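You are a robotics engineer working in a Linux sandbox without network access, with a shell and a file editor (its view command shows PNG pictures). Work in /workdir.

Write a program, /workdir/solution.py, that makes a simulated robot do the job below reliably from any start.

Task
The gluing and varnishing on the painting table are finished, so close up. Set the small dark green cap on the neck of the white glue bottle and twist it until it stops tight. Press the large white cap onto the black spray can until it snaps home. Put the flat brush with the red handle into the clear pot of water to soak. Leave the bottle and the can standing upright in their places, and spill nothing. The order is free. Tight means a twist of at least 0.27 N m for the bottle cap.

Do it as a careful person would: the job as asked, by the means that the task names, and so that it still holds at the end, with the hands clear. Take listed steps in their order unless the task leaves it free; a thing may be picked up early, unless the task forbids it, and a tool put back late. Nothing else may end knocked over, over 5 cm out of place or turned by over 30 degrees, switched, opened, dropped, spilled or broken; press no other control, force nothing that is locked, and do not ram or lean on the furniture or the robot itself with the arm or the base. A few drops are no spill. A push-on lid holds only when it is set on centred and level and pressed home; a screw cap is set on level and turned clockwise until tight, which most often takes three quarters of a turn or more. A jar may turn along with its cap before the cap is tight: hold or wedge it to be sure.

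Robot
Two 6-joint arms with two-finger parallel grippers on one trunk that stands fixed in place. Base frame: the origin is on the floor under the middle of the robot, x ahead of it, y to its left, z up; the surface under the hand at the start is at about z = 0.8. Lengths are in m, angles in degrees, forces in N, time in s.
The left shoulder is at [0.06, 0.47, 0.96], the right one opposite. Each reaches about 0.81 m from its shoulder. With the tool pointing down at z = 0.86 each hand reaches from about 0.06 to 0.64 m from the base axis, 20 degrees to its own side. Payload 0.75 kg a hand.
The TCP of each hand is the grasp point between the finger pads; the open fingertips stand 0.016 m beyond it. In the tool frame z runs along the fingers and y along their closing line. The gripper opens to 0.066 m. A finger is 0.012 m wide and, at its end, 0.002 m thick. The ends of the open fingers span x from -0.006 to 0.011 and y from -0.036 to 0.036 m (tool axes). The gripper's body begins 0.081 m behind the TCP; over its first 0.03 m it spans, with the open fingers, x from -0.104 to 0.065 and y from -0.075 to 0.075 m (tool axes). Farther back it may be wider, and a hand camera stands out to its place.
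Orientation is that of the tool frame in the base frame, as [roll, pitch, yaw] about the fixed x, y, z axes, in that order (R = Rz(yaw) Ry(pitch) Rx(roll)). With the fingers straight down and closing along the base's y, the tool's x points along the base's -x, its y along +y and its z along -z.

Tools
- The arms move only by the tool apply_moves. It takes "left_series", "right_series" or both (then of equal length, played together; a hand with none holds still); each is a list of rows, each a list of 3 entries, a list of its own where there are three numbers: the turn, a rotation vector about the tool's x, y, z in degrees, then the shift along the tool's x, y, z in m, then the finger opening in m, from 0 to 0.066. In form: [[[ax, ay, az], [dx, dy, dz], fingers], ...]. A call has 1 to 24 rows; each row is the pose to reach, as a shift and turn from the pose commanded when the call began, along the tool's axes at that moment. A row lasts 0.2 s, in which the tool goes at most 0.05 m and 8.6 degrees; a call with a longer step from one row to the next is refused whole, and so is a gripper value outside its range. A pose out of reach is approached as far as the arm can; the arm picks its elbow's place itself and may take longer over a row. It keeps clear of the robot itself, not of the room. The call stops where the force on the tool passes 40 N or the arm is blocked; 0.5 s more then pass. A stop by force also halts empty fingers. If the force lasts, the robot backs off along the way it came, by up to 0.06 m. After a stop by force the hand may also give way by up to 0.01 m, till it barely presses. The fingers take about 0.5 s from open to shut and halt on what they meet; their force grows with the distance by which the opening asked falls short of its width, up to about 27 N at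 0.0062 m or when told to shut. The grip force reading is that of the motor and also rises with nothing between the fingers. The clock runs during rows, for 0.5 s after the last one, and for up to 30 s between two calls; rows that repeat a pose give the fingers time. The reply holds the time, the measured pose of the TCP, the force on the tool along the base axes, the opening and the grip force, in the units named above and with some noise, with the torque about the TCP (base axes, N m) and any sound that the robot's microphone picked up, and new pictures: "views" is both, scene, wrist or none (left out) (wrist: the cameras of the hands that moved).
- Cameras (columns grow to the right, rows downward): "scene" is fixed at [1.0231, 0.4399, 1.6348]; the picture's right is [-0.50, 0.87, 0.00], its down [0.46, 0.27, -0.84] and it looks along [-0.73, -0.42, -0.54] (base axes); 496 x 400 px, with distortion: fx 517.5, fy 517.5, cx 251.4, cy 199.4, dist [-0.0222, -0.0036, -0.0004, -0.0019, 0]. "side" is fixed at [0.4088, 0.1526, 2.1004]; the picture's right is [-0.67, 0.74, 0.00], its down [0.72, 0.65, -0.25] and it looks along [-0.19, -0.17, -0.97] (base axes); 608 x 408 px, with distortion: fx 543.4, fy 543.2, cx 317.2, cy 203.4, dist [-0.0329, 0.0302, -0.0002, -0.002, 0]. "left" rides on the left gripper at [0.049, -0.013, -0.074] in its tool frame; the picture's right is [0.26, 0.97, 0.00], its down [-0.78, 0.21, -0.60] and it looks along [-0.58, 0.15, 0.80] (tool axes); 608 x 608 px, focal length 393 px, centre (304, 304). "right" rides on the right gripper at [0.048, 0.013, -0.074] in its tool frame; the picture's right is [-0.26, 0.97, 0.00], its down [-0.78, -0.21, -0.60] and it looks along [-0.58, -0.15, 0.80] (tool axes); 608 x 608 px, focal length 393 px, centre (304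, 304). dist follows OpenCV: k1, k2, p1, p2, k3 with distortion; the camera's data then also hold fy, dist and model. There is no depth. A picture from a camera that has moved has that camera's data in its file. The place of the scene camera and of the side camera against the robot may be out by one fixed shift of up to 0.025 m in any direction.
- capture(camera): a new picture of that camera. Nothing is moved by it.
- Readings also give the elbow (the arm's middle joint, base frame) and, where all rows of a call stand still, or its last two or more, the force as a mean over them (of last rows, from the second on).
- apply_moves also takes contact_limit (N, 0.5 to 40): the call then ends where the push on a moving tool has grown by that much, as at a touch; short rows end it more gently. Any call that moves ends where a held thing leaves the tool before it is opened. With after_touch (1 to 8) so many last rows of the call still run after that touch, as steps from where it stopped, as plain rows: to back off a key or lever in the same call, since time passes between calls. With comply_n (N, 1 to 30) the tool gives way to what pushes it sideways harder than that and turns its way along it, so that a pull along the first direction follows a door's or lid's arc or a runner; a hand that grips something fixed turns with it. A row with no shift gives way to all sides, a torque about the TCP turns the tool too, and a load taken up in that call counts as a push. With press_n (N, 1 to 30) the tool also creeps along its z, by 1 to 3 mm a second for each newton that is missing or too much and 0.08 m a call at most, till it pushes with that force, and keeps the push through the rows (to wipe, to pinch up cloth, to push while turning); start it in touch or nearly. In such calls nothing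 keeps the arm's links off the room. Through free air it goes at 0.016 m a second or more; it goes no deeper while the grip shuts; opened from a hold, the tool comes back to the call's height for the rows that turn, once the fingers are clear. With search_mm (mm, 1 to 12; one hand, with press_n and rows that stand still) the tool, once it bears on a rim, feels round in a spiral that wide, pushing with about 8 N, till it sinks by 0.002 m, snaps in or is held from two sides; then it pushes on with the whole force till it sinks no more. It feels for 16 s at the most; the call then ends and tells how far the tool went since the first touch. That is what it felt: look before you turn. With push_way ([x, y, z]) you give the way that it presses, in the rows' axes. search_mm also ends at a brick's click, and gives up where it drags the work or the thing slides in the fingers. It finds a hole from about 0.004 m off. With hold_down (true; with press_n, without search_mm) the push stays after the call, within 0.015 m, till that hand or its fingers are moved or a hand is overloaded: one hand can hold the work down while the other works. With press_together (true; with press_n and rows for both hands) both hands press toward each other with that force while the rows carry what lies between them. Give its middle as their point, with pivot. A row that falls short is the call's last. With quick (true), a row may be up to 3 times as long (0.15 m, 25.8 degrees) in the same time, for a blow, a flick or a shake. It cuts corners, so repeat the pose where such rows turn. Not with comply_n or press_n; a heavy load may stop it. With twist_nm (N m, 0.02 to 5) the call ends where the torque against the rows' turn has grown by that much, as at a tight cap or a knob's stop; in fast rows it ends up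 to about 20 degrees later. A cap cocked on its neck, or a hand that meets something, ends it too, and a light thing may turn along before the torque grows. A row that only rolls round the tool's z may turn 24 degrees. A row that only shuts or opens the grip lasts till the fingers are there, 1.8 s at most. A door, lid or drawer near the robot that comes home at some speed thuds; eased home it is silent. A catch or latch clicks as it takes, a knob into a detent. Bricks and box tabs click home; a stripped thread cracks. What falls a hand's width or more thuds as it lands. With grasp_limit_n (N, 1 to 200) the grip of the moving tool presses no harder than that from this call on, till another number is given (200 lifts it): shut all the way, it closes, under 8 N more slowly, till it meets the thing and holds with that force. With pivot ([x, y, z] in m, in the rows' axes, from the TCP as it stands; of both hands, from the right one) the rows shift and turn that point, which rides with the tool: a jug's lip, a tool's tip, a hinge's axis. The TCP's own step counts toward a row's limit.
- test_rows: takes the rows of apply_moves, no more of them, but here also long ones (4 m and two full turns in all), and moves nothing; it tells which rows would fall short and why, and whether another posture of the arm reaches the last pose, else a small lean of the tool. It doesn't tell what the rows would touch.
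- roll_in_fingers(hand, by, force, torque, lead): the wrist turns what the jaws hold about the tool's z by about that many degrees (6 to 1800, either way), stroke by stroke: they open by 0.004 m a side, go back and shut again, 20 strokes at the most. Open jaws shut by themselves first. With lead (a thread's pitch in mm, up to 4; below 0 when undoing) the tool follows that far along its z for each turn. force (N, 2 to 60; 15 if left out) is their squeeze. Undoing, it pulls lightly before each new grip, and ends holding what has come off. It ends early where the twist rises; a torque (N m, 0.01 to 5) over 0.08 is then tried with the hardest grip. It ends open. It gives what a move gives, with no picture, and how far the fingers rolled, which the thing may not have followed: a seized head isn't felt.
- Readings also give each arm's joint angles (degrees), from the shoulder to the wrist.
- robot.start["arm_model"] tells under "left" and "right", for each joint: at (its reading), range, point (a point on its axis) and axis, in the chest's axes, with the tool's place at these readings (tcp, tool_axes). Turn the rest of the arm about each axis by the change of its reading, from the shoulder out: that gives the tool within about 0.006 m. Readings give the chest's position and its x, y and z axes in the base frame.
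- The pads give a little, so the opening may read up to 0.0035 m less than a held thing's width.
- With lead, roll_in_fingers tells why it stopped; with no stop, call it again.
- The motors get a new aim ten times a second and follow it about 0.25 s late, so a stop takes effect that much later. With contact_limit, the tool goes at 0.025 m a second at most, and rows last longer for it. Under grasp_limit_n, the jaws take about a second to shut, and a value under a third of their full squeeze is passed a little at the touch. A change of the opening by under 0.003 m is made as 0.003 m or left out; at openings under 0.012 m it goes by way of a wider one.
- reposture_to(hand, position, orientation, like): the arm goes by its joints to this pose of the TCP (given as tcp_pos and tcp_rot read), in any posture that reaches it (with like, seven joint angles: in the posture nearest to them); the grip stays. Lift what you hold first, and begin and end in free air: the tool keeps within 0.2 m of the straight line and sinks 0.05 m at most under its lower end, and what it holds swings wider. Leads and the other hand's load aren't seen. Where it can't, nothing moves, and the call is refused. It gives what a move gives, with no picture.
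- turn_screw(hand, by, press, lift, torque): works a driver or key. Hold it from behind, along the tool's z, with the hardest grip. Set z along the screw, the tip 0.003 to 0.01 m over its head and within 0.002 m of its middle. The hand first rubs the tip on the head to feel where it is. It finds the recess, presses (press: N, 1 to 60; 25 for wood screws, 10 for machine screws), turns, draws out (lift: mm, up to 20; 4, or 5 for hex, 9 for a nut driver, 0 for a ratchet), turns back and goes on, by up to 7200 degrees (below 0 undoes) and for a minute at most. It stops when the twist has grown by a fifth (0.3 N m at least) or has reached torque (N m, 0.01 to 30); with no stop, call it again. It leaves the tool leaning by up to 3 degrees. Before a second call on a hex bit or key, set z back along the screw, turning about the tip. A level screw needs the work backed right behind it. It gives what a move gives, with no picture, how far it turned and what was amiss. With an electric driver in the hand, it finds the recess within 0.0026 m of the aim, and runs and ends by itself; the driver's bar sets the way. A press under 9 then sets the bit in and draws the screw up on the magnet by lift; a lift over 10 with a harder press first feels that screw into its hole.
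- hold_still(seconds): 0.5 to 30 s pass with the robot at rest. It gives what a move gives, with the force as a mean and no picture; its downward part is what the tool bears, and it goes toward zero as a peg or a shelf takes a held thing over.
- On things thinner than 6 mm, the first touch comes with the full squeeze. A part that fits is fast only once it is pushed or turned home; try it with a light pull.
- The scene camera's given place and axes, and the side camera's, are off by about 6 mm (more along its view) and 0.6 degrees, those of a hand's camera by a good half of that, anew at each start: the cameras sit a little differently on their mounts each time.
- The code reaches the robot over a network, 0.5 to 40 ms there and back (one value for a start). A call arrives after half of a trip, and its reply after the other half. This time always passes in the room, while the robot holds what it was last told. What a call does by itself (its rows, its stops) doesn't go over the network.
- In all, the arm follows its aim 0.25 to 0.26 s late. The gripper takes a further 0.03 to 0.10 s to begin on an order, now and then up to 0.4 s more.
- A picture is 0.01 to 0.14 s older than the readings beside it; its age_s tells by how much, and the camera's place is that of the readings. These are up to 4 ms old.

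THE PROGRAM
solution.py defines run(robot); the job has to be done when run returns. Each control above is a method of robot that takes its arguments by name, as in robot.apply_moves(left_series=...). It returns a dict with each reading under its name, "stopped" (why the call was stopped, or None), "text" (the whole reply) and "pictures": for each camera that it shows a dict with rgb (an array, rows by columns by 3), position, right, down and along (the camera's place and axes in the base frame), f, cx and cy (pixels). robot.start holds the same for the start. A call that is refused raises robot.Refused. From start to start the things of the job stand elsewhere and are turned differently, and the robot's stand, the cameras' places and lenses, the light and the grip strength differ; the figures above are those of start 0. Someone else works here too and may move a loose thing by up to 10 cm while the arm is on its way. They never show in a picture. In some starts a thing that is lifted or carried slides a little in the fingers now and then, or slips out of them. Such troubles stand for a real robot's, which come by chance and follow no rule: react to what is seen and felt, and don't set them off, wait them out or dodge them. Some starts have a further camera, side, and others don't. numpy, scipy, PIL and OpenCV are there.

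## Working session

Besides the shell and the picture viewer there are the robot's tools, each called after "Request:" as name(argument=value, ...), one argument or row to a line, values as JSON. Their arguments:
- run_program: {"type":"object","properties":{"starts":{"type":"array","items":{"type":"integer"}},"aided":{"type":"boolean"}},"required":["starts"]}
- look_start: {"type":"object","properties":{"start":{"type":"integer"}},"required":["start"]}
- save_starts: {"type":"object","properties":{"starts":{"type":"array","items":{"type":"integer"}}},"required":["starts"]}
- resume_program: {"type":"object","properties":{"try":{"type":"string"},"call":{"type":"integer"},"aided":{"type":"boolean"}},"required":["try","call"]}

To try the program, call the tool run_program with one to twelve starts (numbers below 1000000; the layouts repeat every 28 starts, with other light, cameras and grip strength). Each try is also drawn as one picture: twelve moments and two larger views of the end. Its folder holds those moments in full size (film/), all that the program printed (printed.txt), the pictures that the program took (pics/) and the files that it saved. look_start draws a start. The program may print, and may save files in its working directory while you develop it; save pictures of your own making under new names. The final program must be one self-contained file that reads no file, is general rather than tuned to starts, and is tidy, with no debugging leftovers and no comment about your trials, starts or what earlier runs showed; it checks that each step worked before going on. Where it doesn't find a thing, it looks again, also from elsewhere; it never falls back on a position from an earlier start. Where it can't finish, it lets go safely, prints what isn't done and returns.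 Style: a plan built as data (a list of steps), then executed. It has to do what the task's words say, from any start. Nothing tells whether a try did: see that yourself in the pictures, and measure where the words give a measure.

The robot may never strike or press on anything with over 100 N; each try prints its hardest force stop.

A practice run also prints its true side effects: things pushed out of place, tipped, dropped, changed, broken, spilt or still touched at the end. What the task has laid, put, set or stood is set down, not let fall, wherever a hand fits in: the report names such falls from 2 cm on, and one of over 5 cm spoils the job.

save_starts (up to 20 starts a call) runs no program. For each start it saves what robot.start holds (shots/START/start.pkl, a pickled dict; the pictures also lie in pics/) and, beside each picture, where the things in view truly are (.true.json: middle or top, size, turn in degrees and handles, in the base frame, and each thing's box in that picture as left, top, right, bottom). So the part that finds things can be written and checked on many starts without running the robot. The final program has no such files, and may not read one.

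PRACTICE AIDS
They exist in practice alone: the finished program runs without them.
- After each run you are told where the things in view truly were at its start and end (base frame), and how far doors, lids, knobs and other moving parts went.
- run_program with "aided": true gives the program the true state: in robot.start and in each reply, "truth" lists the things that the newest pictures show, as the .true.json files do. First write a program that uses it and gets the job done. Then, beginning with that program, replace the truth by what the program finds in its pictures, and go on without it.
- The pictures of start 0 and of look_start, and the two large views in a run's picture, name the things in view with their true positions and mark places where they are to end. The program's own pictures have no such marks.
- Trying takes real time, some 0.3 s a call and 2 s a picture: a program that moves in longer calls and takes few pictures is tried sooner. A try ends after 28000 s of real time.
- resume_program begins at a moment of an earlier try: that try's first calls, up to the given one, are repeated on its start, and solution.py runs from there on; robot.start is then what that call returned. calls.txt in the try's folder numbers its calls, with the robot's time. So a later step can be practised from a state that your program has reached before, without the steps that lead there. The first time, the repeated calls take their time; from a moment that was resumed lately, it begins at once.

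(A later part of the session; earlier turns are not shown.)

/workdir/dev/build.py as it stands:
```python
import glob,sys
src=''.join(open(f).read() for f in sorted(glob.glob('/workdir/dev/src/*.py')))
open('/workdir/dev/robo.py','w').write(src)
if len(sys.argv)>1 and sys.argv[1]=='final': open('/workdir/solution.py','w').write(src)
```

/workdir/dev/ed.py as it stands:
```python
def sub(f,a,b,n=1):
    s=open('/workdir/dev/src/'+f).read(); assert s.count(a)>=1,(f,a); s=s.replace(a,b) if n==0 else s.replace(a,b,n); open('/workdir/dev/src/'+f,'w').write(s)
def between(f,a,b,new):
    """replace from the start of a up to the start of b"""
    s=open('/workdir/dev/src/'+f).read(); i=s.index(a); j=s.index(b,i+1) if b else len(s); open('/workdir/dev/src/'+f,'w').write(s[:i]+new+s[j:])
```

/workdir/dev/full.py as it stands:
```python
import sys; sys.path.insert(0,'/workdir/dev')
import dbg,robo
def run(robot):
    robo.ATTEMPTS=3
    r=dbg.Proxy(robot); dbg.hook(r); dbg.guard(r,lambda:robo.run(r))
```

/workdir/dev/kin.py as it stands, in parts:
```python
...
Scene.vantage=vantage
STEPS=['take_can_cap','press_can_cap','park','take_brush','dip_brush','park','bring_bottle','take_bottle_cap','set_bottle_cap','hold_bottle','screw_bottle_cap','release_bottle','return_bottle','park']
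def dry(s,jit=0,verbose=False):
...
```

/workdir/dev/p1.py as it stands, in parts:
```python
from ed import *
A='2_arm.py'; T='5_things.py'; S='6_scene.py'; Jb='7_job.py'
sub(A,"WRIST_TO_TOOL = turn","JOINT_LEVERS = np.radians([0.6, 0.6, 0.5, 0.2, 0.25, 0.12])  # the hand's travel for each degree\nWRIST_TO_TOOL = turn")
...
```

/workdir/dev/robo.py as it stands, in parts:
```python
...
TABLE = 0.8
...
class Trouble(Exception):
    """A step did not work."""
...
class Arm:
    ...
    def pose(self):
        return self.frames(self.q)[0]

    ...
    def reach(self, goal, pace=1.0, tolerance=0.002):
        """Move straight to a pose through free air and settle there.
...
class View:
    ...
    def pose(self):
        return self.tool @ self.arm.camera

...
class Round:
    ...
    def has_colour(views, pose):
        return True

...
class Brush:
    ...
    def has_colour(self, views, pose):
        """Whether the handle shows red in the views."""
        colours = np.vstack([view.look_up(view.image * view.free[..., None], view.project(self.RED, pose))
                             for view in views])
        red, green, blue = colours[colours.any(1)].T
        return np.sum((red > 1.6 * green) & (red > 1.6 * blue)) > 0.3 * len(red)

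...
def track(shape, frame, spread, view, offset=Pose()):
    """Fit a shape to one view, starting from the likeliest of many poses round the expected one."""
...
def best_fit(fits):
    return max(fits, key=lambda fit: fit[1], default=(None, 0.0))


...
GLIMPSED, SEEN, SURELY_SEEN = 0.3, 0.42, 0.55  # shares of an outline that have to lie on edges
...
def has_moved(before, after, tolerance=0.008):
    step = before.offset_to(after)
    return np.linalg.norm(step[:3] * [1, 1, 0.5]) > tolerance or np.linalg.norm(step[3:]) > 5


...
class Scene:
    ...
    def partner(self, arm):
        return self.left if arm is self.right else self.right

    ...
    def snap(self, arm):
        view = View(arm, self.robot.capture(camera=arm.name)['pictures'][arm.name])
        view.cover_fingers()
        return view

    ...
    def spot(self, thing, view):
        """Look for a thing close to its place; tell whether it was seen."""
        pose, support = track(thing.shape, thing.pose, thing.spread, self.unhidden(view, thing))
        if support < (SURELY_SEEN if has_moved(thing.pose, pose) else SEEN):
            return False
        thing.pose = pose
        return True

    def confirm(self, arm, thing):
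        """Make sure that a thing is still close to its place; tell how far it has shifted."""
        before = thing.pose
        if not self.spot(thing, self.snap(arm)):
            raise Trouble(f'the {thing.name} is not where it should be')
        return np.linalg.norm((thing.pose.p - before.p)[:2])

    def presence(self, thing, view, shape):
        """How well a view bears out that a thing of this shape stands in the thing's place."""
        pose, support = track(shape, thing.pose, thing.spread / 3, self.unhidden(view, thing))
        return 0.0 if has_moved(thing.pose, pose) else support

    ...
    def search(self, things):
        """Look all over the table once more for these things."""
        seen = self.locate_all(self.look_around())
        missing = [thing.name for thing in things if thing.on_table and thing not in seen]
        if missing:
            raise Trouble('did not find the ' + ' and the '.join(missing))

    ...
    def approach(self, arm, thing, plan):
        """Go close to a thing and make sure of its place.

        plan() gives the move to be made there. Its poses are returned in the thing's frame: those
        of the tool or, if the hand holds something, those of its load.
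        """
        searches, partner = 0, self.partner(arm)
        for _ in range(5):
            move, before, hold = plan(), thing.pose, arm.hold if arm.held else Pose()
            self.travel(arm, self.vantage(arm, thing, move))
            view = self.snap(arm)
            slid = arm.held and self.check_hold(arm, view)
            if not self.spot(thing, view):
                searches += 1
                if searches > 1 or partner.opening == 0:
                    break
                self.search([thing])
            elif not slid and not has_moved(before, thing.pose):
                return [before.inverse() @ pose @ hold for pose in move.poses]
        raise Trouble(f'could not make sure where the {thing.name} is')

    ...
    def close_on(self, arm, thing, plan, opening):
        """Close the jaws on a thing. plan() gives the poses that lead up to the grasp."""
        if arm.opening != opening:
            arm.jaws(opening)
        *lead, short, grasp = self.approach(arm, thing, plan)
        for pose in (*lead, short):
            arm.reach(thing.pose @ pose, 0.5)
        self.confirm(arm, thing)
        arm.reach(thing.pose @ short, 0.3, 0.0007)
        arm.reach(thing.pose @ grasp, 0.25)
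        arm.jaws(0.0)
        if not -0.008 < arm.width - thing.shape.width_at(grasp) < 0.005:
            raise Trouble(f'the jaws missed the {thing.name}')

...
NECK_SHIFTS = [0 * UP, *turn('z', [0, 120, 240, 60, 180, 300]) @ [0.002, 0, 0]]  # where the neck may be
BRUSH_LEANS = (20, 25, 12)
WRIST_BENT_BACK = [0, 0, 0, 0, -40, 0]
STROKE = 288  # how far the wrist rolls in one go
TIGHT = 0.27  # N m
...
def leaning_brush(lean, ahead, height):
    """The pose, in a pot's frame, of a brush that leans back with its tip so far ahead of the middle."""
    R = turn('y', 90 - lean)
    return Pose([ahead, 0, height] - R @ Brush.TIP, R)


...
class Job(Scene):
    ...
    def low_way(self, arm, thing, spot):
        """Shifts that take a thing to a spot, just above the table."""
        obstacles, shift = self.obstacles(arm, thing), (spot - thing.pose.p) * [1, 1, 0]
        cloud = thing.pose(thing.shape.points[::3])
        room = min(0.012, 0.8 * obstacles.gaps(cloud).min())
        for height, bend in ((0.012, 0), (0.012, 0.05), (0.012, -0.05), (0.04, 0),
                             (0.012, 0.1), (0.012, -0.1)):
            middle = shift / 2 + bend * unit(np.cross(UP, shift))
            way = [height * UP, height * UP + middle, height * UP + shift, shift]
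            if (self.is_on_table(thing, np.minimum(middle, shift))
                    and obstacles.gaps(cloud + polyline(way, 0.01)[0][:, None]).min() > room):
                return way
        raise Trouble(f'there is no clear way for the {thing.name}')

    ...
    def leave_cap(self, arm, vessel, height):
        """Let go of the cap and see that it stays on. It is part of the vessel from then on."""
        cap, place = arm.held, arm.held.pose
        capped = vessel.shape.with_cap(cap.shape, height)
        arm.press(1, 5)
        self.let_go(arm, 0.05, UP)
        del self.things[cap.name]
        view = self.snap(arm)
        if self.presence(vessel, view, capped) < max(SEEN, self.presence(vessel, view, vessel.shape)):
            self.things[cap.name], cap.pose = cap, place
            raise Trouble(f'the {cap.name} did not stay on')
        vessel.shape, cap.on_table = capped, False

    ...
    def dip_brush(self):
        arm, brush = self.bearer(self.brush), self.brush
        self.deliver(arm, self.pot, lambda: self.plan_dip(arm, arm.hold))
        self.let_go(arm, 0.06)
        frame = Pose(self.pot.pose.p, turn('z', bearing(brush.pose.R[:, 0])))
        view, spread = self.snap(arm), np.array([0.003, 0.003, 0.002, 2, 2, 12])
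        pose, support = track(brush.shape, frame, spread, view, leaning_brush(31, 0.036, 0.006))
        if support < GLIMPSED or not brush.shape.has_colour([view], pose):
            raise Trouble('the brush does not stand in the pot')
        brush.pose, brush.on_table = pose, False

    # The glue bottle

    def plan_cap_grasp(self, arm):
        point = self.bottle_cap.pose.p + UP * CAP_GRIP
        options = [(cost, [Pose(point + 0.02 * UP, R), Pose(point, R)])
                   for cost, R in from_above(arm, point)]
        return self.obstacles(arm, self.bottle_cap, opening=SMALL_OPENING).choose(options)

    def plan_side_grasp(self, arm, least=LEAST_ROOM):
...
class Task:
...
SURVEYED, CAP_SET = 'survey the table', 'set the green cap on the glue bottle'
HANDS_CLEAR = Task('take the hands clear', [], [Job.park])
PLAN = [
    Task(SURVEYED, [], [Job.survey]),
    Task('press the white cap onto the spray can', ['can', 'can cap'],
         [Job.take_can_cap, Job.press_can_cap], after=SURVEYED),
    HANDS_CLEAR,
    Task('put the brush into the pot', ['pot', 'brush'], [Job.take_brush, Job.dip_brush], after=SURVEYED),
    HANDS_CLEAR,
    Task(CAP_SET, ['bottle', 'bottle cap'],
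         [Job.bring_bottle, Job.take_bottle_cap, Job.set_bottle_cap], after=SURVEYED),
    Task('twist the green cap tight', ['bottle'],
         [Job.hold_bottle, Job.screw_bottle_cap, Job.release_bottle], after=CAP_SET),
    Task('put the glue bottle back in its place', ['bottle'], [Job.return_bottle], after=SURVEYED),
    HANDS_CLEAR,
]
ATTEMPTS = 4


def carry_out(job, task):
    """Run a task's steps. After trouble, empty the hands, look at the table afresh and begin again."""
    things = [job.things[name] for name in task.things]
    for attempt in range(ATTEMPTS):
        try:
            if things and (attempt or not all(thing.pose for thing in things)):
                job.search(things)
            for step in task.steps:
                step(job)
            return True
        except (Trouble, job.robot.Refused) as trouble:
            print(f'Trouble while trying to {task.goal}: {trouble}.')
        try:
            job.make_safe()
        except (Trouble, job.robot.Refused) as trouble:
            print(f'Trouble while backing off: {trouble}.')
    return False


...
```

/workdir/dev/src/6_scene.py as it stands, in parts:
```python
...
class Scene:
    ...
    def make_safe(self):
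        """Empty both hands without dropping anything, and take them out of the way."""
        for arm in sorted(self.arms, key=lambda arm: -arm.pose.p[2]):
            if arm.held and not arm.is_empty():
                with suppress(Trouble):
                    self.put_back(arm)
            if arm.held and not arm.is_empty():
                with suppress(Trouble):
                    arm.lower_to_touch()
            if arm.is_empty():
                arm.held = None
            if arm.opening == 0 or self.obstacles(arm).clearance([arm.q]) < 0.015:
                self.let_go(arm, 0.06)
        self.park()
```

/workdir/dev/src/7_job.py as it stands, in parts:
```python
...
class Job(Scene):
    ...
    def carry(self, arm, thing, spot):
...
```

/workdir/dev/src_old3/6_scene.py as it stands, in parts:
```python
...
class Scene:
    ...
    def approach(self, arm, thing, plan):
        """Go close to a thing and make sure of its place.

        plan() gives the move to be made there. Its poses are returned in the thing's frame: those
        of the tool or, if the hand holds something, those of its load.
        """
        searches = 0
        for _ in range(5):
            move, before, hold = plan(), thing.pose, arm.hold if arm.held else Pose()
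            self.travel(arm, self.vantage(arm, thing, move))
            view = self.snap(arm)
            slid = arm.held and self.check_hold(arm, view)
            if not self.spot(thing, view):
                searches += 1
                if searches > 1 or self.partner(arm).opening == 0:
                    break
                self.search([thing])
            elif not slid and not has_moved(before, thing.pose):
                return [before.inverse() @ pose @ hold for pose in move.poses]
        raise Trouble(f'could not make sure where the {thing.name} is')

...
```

```bash
cd /workdir/runs; for s in 033_start66 033_start82 029_start42; do echo "#### $s"; grep -n -E "left the tool|jaws .* 0.0 ->|hold bottle |=====|!!!!!" $s/dev.txt | cut -d: -f2- | sed 's/truth//' | awk '/bring_bottle/{f=1} f' | cut -c1-175; done; grep -h "grip " 029*/dev.txt 033*/dev.txt | grep END
```

```text
#### 033_start66
146 ===== bring_bottle 300.1
158 jaws left 0.0 -> 0.0235 at [0.4562, 0.197, 0.9621]
161 hold bottle sup 0.83 p [2.2, -0.2, 171.1] change [-0.6, -0.0, 12.5] [-0.0, -0.3, -0.0] w 0.0245  ([0.459, 0.2, 0.878], 26.0, 0)
162    >> apply_moves ['stopped in row 1 (left hand): the held thing left the tool; the commanded pose is now the measured one']
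162 !!!!! Trouble('stopped in row 1 (left hand): the held thing left the tool; the commanded pose is now the measured one')
162 ===== make_safe 328.0
203 ===== bring_bottle 408.2
217 jaws left 0.0 -> 0.0238 at [0.4555, 0.1963, 0.9615]
221 hold bottle sup 0.89 p [0.6, 1.6, 160.1] change [-0.7, 0.6, 2.7] [-0.4, -0.1, -0.0] w 0.0238  ([0.459, 0.201, 0.889], 27.0, 0)
228 hold bottle sup 0.8 p [0.8, 0.7, 160.9] change [0.2, -0.9, 0.8] [0.3, -0.1, 0.0] w 0.0235  ([0.298, 0.16, 0.894], 31.0, 1)
234 ===== take_bottle_cap 459.8
242 jaws left 0.0 -> 0.0283 at [0.3348, 0.2282, 0.8187]
245 hold bottle cap sup 0.95 p [1.2, 0.1, 18.4] change [0.5, 0.1, -0.0] [0.2, -0.9, 0.0] w 0.0283  ([0.34, 0.232, 0.834], -90.0, 0)
245 ===== set_bottle_cap 476.2
249 hold bottle cap sup 0.84 p [4.9, 0.3, 15.2] change [3.6, 0.1, -3.2] [-0.4, -0.4, -0.0] w 0.028  ([0.3, 0.136, 1.015], 24.0, 1)
252 hold bottle cap sup 0.84 p [2.6, 0.1, 21.4] change [-2.3, -0.2, 6.1] [0.2, 0.1, -0.0] w 0.028  ([0.302, 0.156, 0.977], 24.0, 1)
290 ===== hold_bottle 545.8
310 jaws right 0.0 -> 0.05 at [0.3003, 0.1606, 0.8804]
310 ===== screw_bottle_cap 575.5
319 jaws left 0.0 -> 0.0283 at [0.2938, 0.158, 0.9666]
335 jaws left 0.0 -> 0.0285 at [0.2945, 0.1576, 0.9671]
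343 ===== release_bottle 621.9
350 ===== return_bottle 632.0
362 jaws left 0.0 -> 0.0285 at [0.2953, 0.1519, 0.9612]
365 hold bottle sup 0.88 p [2.8, 0.5, 162.6] change [0.3, 1.1, 1.1] [-0.3, 0.5, 0.0] w 0.0285  ([0.298, 0.157, 0.888], 30.0, 0)
367    >> apply_moves ['stopped in row 8 (left hand): the held thing left the tool; the commanded pose is now the measured one']
367 !!!!! Trouble('stopped in row 8 (left hand): the held thing left the tool; the commanded pose is now the measured one')
367 ===== make_safe 660.7
403 ===== return_bottle 733.2
411 jaws left 0.0 -> 0.0283 at [0.3206, 0.1575, 0.9615]
415 hold bottle sup 0.89 p [3.7, 1.2, 162.7] change [0.8, 1.6, 0.4] [-0.5, 0.5, 0.0] w 0.0283  ([0.324, 0.163, 0.891], 28.0, 0)
418    >> apply_moves ['stopped in row 9 (left hand): the held thing left the tool; the commanded pose is now the measured one']
418 !!!!! Trouble('stopped in row 9 (left hand): the held thing left the tool; the commanded pose is now the measured one')
418 ===== make_safe 756.3
456 ===== return_bottle 831.2
466 jaws left 0.0 -> 0.0283 at [0.3453, 0.1618, 0.9608]
470 hold bottle sup 0.89 p [3.3, 1.3, 161.7] change [0.5, 1.5, 0.1] [-0.4, 0.3, 0.0] w 0.0283  ([0.35, 0.166, 0.891], 33.0, 0)
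476 hold bottle sup 0.9 p [3.4, 1.3, 161.8] change [0.1, -0.0, 0.2] [0.0, 0.0, 0.0] w 0.0283  ([0.459, 0.202, 0.889], 33.0, 0)
483 ===== park 868.7
#### 033_start82
107 ===== bring_bottle 208.0
118 jaws left 0.0 -> 0.0235 at [0.3655, 0.2408, 0.9612]
121 hold bottle sup 0.78 p [3.6, -0.7, 160.9] change [-1.0, -0.8, 1.1] [0.3, -0.4, -0.0] w 0.0235  ([0.36, 0.246, 0.889], -67.0, 0)
122    >> apply_moves ['stopped in row 5 (left hand): the held thing left the tool; the commanded pose is now the measured one']
122 !!!!! Trouble('stopped in row 5 (left hand): the held thing left the tool; the commanded pose is now the measured one')
122 ===== make_safe 238.5
161 ===== bring_bottle 313.1
168 jaws left 0.0 -> 0.0235 at [0.366, 0.2417, 0.9592]
172 hold bottle sup 0.77 p [1.9, -1.0, 158.6] change [-1.3, -0.9, 0.5] [0.5, -0.5, 0.0] w 0.0235  ([0.363, 0.246, 0.892], -67.0, 0)
179 hold bottle sup 0.73 p [2.2, -0.1, 158.3] change [-0.0, 0.7, -1.1] [-0.3, -0.3, -0.0] w 0.0235  ([0.323, 0.086, 0.919], -67.0, 0)
186 ===== take_bottle_cap 362.8
201 jaws left 0.0 -> 0.0283 at [0.3412, 0.1759, 0.8173]
204 hold bottle cap sup 0.92 p [0.5, 0.1, 18.1] change [0.6, -0.4, -1.1] [-0.4, -5.2, -0.0] w 0.0283  ([0.34, 0.181, 0.834], -90.0, 0)
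204 ===== set_bottle_cap 383.2
207 hold bottle cap sup 0.93 p [0.5, -0.0, 19.7] change [-0.0, -0.2, 0.6] [-0.6, -5.4, -0.0] w 0.0279  ([0.346, 0.089, 1.017], -80.0, 0)
210 hold bottle cap sup 0.86 p [0.4, 0.2, 21.2] change [-0.1, 0.0, 0.4] [0.1, 0.1, 0.0] w 0.0279  ([0.321, 0.087, 0.983], -80.0, 0)
277 ===== hold_bottle 485.4
295 jaws right 0.0 -> 0.0502 at [0.3258, 0.0873, 0.8811]
295 ===== screw_bottle_cap 512.6
306 jaws left 0.0 -> 0.0279 at [0.3239, 0.0839, 0.9674]
321 jaws left 0.0 -> 0.0279 at [0.3244, 0.0843, 0.9644]
329 ===== release_bottle 561.1
337 ===== return_bottle 572.6
350 jaws left 0.0 -> 0.0279 at [0.3291, 0.0813, 0.962]
353 hold bottle sup 0.87 p [3.7, -1.5, 164.6] change [0.6, -0.2, 1.9] [0.3, 0.4, 0.0] w 0.0279  ([0.327, 0.086, 0.89], -67.0, 0)
362 hold bottle sup 0.86 p [3.9, -1.2, 164.7] change [0.5, 0.3, 0.4] [-0.1, 0.2, 0.0] w 0.0279  ([0.36, 0.248, 0.892], -67.0, 0)
369 ===== park 620.7
#### 029_start42
102 ===== bring_bottle 229.5
120 jaws left 0.0 -> 0.0238 at [0.4088, 0.0657, 0.9624]
122    >> apply_moves ['stopped in row 1 (left hand): the held thing left the tool; the commanded pose is now the measured one']
122 !!!!! Trouble('stopped in row 1 (left hand): the held thing left the tool; the commanded pose is now the measured one')
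122 ===== make_safe 252.9
161 ===== bring_bottle 329.4
172 jaws left 0.0 -> 0.0236 at [0.4077, 0.0675, 0.9613]
176 hold bottle sup 0.84 p [1.8, 0.9, 161.2] change [-1.2, 0.0, 2.1] [-0.4, 0.1, -0.1] w 0.0238  ([0.412, 0.071, 0.893], 43.0, 0)
185 hold bottle sup 0.84 p [1.8, 0.8, 161.0] change [0.0, -0.0, -0.2] [-0.0, 0.0, -0.0] w 0.0238  ([0.39, 0.133, 0.891], 42.0, 0)
191 ===== take_bottle_cap 367.1
201 jaws left 0.0 -> 0.0284 at [0.2848, 0.1266, 0.8175]
204 hold bottle cap sup 0.88 p [0.3, 0.1, 18.9] change [-0.6, -0.2, -0.6] [0.3, -0.3, -0.0] w 0.0284  ([0.289, 0.131, 0.834], -90.0, 0)
204 ===== set_bottle_cap 381.4
206 hold bottle cap sup 0.86 p [0.5, 0.1, 18.6] change [0.2, 0.0, -0.3] [-0.2, 0.3, -0.0] w 0.0283  ([0.416, 0.135, 1.019], -103.0, 0)
209 hold bottle cap sup 0.84 p [0.7, 0.2, 18.4] change [0.2, 0.1, -0.2] [-0.2, 0.0, 0.0] w 0.0283  ([0.393, 0.132, 0.985], -103.0, 0)
218 ===== hold_bottle 400.8
234 jaws right 0.0 -> 0.0495 at [0.393, 0.1335, 0.8778]
234 ===== screw_bottle_cap 427.1
248 jaws left 0.0 -> 0.0281 at [0.3882, 0.1349, 0.9666]
263 jaws left 0.0 -> 0.0283 at [0.3883, 0.1344, 0.9634]
271 ===== release_bottle 476.9
276 ===== return_bottle 483.9
276 !!!!! Trouble('the right arm has no clear way')
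276 ===== make_safe 483.9
316 ===== return_bottle 572.0
330 jaws left 0.0 -> 0.0283 at [0.3884, 0.1305, 0.9588]
333 hold bottle sup 0.85 p [0.8, -0.4, 161.0] change [-0.9, -0.4, 1.6] [0.0, 0.3, -0.0] w 0.0283  ([0.392, 0.134, 0.89], 39.0, 0)
339 hold bottle sup 0.9 p [0.9, -0.3, 161.1] change [0.1, 0.1, 0.1] [-0.0, 0.1, -0.0] w 0.0283  ([0.411, 0.073, 0.892], 39.0, 0)
345 ===== park 610.9
363 END 683.0 grip 32.8 32.6
338 END 582.7 grip 33.6 33.7
278 END 456.1 grip 26.8 26.7
346 END 616.0 grip 25.5 25.5
358 END 578.6 grip 26.7 26.7
388 END 673.7 grip 33.5 33.4
406 END 741.9 grip 31.6 31.6
172 END 455.7 grip 29.5 27.2
292 END 580.7 grip 33.8 33.7
484 END 873.1 grip 27.7 27.5
327 END 582.3 grip 33.7 33.5
259 END 429.0 grip 33.9 33.8
450 END 785.1 grip 33.6 33.5
349 END 576.0 grip 24.8 24.6
269 END 434.3 grip 23.8 23.7
309 END 542.5 grip 33.5 33.5
351 END 590.5 grip 34.0 33.7
370 END 624.9 grip 33.7 33.7
```

```bash
cd /workdir/dev; cat > p4.py <<'E'
from ed import *
sub('6_scene.py','''        if support < (SURELY_SEEN if has_moved(thing.pose, pose) else SEEN):
            return False
''','''        surprise = sum(has_moved(thing.pose, pose, tolerance) for tolerance in (0.003, 0.008))
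        if support < (GLIMPSED, SEEN, SURELY_SEEN)[surprise]:
            return False
''')
between('6_scene.py','    def confirm(self','    def presence','''    def confirm(self, arm, thing):
        """Make sure that a thing that was just let go stands on the table."""
        if not self.spot(thing, self.snap(arm)):
            self.search([thing])

''')
sub('6_scene.py','''        self.confirm(arm, thing)
        arm.reach(thing.pose @ short, 0.3, 0.0007)''','''        if not self.spot(thing, self.snap(arm)):
            raise Trouble(f'the {thing.name} is not where it was')
        arm.reach(thing.pose @ short, 0.3, 0.0007)''')
sub('6_scene.py','''        searches, partner = 0, self.partner(arm)
''','''        searches = 0
''')
sub('6_scene.py','if searches > 1 or partner.opening == 0:','if searches > 1 or self.partner(arm).opening == 0:')
sub('7_job.py','< max(SEEN, self.presence','< max(GLIMPSED, self.presence')
sub('7_job.py','''((0.012, 0), (0.012, 0.05), (0.012, -0.05), (0.04, 0),
                             (0.012, 0.1), (0.012, -0.1)):''','''product((0.012, 0.04), (0, 0.05, -0.05, 0.1, -0.1)):''')
between('7_job.py','        pose, support = track(brush.shape, frame','    # The glue bottle','''        brush.pose, support = best_fit(
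            track(brush.shape, frame, spread, view, leaning_brush(lean, ahead, 0.006))
            for lean, ahead in BRUSH_RESTS)
        if support < SEEN or not brush.shape.has_colour([view], brush.pose):
            self.search([brush])
        if brush.pose.p[2] < TABLE + 0.05:
            raise Trouble('the brush does not stand in the pot')
        brush.on_table = False

''')
sub('7_job.py','''BRUSH_LEANS = (20, 25, 12)
''','''BRUSH_LEANS = (20, 25, 12)
BRUSH_RESTS = [(31, 0.036), (23, 0.016), (15, -0.002)]  # lean and tip's place once it is let go
''')
between('8_plan.py',"HANDS_CLEAR = Task","def carry_out",'''PLAN = [
    Task(SURVEYED, [], [Job.survey]),
    Task('press the white cap onto the spray can', ['can', 'can cap'],
         [Job.take_can_cap, Job.press_can_cap], after=SURVEYED),
    Task('put the brush into the pot', ['pot', 'brush'],
         [Job.park, Job.take_brush, Job.dip_brush], after=SURVEYED),
    Task(CAP_SET, ['bottle', 'bottle cap'],
         [Job.park, Job.bring_bottle, Job.take_bottle_cap, Job.set_bottle_cap], after=SURVEYED),
    Task('twist the green cap tight', ['bottle'],
         [Job.hold_bottle, Job.screw_bottle_cap, Job.release_bottle], after=CAP_SET),
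    Task('put the glue bottle back in its place', ['bottle'], [Job.return_bottle], after=SURVEYED),
    Task('take the hands clear', [], [Job.park]),
]
ATTEMPTS = 6


''')
E
python p4.py; python build.py; sed -n '/def park/,/# Looking/p' robo.py; sed -n '/def return_bottle/,/the plan/p' robo.py
```

```text
    def park(self, *arms):
        for arm in arms or self.arms:
            if np.abs(arm.q - PARKED).max() > 10:
                self.travel(arm, PARKED)

    # Looking
    def return_bottle(self):
        if self.bottle.home and has_moved(self.bottle.home, self.bottle.pose, 0.015):
            if not (self.is_tight or self.bottle_cap.on_table):
                raise Trouble('the bottle cannot be carried by a loose cap')
            self.park(self.partner(self.twister))
            self.carry(self.twister, self.bottle, self.bottle.home.p)


# ---------------------------------------------------------------- the plan
```

```bash
cd /workdir/dev; cat > p5.py <<'E'
from ed import *
sub('6_scene.py','''    def park(self, *arms):
        for arm in arms or self.arms:
''','''    def highest_first(self):
        return sorted(self.arms, key=lambda arm: -arm.pose.p[2])

    def park(self, *arms):
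        for arm in arms or self.highest_first():
''')
sub('6_scene.py','''        for arm in sorted(self.arms, key=lambda arm: -arm.pose.p[2]):
            if arm.held and not''','''        for arm in self.highest_first():
            if arm.held and not''')
sub('7_job.py','''            self.park(self.partner(self.twister))
            self.carry(self.twister''','''            self.carry(self.twister''')
sub('8_plan.py',"['bottle'], [Job.return_bottle], after","['bottle'], [Job.park, Job.return_bottle], after")
E
python p5.py; python build.py; sed -i "s/'release_bottle','return_bottle'/'release_bottle','park','return_bottle'/" kin.py; sed -i '/ATTEMPTS/d' full.py; cp full.py ../solution.py; export OMP_NUM_THREADS=1; (timeout 560 python kin.py 0 1 2 3 4 5 6 7 8 9 10 11 12 13 > k1.txt 2>&1 &) ; timeout 560 python kin.py 14 15 16 17 18 19 20 21 22 23 24 25 26 27 > k2.txt 2>&1; sleep 5; cat k1.txt k2.txt | cut -c1-170
```

```text
0 | 5s | brush [0. 0.] dip 25 | shift [0. 0.] | can cap:r t14 w65 r24 | brush:l t9 w16 r30 | V(pot 1.00 0.17 40) | bottle cap:l t0 w30 r12 | Xr | bottle:r t82 w54 r27 | b
1 | 12s | brush [0. 0.] dip 22 | bring_bottle 7s | shift [-0.02 -0.04] | can cap:r t9 w65 r25 | brush:r t20 w17 r22 | bottle:l t0 w24 r50 | bottle cap:l t0 w30 r14 | Xr |
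2 | 17s | brush [0. 0.] dip 22 | bring_bottle 11s | shift [-0.06 -0.14] | !! hold_bottle: the right arm has no clear way | can cap:r t9 w65 r29 | brush:r t19 w17 r29 | V(
3 | 7s | brush [0. 0.] dip 31 | shift [0.04 0.02] | can cap:r t9 w65 r37 | brush:r t19 w16 r26 | bottle:l t0 w24 r50 | bottle cap:l t0 w30 r27 | Xr | bottle:r t82 w54 r27
4 | 4s | brush [0. 0.] dip 23 | shift [0. 0.] | can cap:r t9 w65 r29 | brush:r t9 w17 r30 | V(pot 1.00 0.12 50) | bottle cap:l t0 w30 r20 | Xr | bottle:r t82 w54 r27 | bo
5 | 12s | brush [0.04 0.04] dip 30 | shift [-0.02 -0.14] | !! hold_bottle: the right arm has no clear way | can cap:r t15 w65 r25 | brush:l t0 w25 r30 | brush:l t9 w16 r2
6 | 5s | brush [0. 0.] dip 25 | shift [-0.02 -0.06] | can cap:r t0 w65 r34 | brush:l t20 w16 r29 | V(pot 1.00 0.20 0) | bottle:l t0 w24 r50 | bottle cap:l t0 w30 r23 | Xr
7 | 4s | brush [0. 0.] dip 27 | shift [0.02 0.  ] | can cap:r t14 w65 r28 | brush:r t19 w16 r29 | bottle:l t11 w24 r50 | bottle cap:l t0 w30 r25 | Xr | bottle:r t82 w54 r
8 | 6s | brush [0. 0.] dip 19 | shift [0. 0.] | can cap:r t19 w65 r50 | V(can 0.98 0.13 0) | brush:r t0 w17 r15 | V(pot 1.00 0.14 49) | bottle cap:l t0 w30 r14 | Xr | bot
9 | 8s | brush [0. 0.] dip 35 | shift [-0.08 -0.02] | can cap:r t20 w65 r30 | brush:r t9 w16 r26 | V(pot 1.00 0.15 24) | bottle:l t24 w24 r50 | bottle cap:l t0 w30 r21 | 
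10 | 14s | brush [0. 0.] dip 23 | bring_bottle 8s | shift [-0.16 -0.04] | can cap:r t40 w65 r31 | V(can 0.96 0.16 0) | brush:r t9 w17 r30 | V(pot 1.00 0.18 24) | bottle:l
11 | 17s | brush [0. 0.] dip 30 | bring_bottle 10s | shift [-0.1 -0.1] | can cap:r t0 w65 r24 | brush:r t19 w16 r29 | bottle:l t0 w24 r50 | bottle cap:l t0 w30 r17 | Xr |
12 | 13s | brush [0. 0.] dip 22 | bring_bottle 6s | shift [-0.06 -0.06] | can cap:r t0 w65 r22 | brush:r t9 w17 r30 | V(pot 1.00 0.15 25) | bottle:l t0 w24 r50 | bottle c
13 | 20s | brush [0. 0.] dip 20 | bring_bottle 14s | shift [-0.1 -0.1] | can cap:r t9 w65 r29 | brush:r t19 w16 r29 | V(pot 1.00 0.20 0) | bottle:l t11 w24 r50 | bottle c
14 | 9s | brush [-0.02  0.  ] dip 23 | shift [-0.02  0.06] | can cap:r t15 w65 r26 | brush:l t39 w25 r18 | brush:r t0 w17 r20 | V(pot 1.00 0.10 50) | bottle:l t11 w24 r50
15 | 8s | brush [0. 0.] dip 37 | shift [-0.04 -0.06] | !! hold_bottle: the right arm has no clear way | can cap:r t29 w65 r27 | brush:r t19 w16 r17 | V(pot 1.00 0.15 25) 
16 | 5s | brush [0. 0.] dip 33 | shift [0. 0.] | can cap:r t0 w65 r26 | brush:l t9 w16 r24 | V(pot 1.00 0.15 24) | bottle cap:l t0 w30 r24 | Xr | bottle:r t82 w54 r23 | b
17 | 15s | brush [0. 0.] dip 32 | bring_bottle 4s | shift [-0.02 -0.02] | can cap:r t9 w65 r47 | brush:l t19 w16 r29 | V(pot 1.00 0.20 0) | bottle:l t0 w24 r50 | bottle c
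18 | 15s | brush [ 0.   -0.04] dip 25 | bring_bottle 9s | shift [-0.14  0.  ] | can cap:r t20 w65 r25 | brush:l t19 w25 r29 | brush:r t29 w16 r28 | V(pot 1.00 0.14 24) | 
19 | 13s | brush [0. 0.] dip 23 | bring_bottle 5s | shift [-0.14  0.02] | can cap:r t30 w65 r19 | brush:r t9 w17 r30 | V(pot 1.00 0.12 49) | bottle:l t36 w24 r50 | bottle
20 | 7s | brush [0. 0.] dip 22 | shift [-0.06 -0.1 ] | !! hold_bottle: the right arm has no clear way | can cap:r t9 w65 r35 | brush:r t20 w17 r29 | V(pot 1.00 0.18 0) | 
21 | 12s | brush [0. 0.] dip 23 | bring_bottle 5s | shift [-0.12 -0.12] | !! hold_bottle: the right arm has no clear way | can cap:r t20 w65 r50 | brush:l t20 w17 r25 | V
22 | 20s | brush [0.   0.12] dip 23 | bring_bottle 10s | shift [-0.1 -0.1] | can cap:r t14 w65 r14 | brush:l t0 w25 r29 | brush:l t10 w17 r22 | V(pot 1.00 0.17 25) | bott
23 | 6s | brush [ 0.   -0.04] dip 26 | shift [0. 0.] | can cap:r t9 w65 r27 | brush:r t19 w23 r29 | brush:r t29 w16 r20 | V(pot 1.00 0.16 0) | bottle cap:l t0 w30 r26 | X
24 | 6s | brush [0. 0.] dip 23 | shift [-0.14 -0.08] | Xr | can cap:r t49 w65 r40 | V(can 1.00 0.15 25) | Xr | brush:l t0 w17 r30 | V(pot 1.00 0.16 24) | bottle:l t0 w24 
25 | 7s | brush [0. 0.] dip 22 | shift [ 0.   -0.08] | !! hold_bottle: the right arm has no clear way | can cap:r t15 w65 r27 | brush:l t20 w17 r29 | V(pot 1.00 0.13 25) 
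26 | 15s | brush [0. 0.] dip 23 | bring_bottle 9s | shift [-0.06 -0.16] | can cap:r t29 w65 r27 | V(can 1.00 0.15 0) | brush:l t0 w17 r20 | V(pot 1.00 0.16 25) | bottle:l
27 | 12s | brush [0. 0.] dip 36 | bring_bottle 7s | shift [-0.02 -0.1 ] | can cap:r t15 w65 r27 | brush:r t19 w16 r29 | bottle:l t0 w24 r50 | bottle cap:l t0 w30 r27 | Xr
```

```bash
cd /workdir/dev; python - <<'E'
from ed import *
sub('8_plan.py',"[Job.hold_bottle, Job.screw","[Job.park, Job.hold_bottle, Job.screw")
E
python build.py; sed -i "s/'set_bottle_cap','hold_bottle'/'set_bottle_cap','park','hold_bottle'/" kin.py; export OMP_NUM_THREADS=1; (timeout 560 python kin.py 0 1 2 3 4 5 6 7 8 9 10 11 12 13 > k1.txt 2>&1 &) ; timeout 560 python kin.py 14 15 16 17 18 19 20 21 22 23 24 25 26 27 > k2.txt 2>&1; sleep 15; cat k1.txt k2.txt | grep -E '!!|Error' | cut -c1-170; cat k1.txt k2.txt | wc -l;  cat k1.txt k2.txt | grep -o -E '[a-z_]+ [0-9]+s' | grep -v bring
```

```text
28
```

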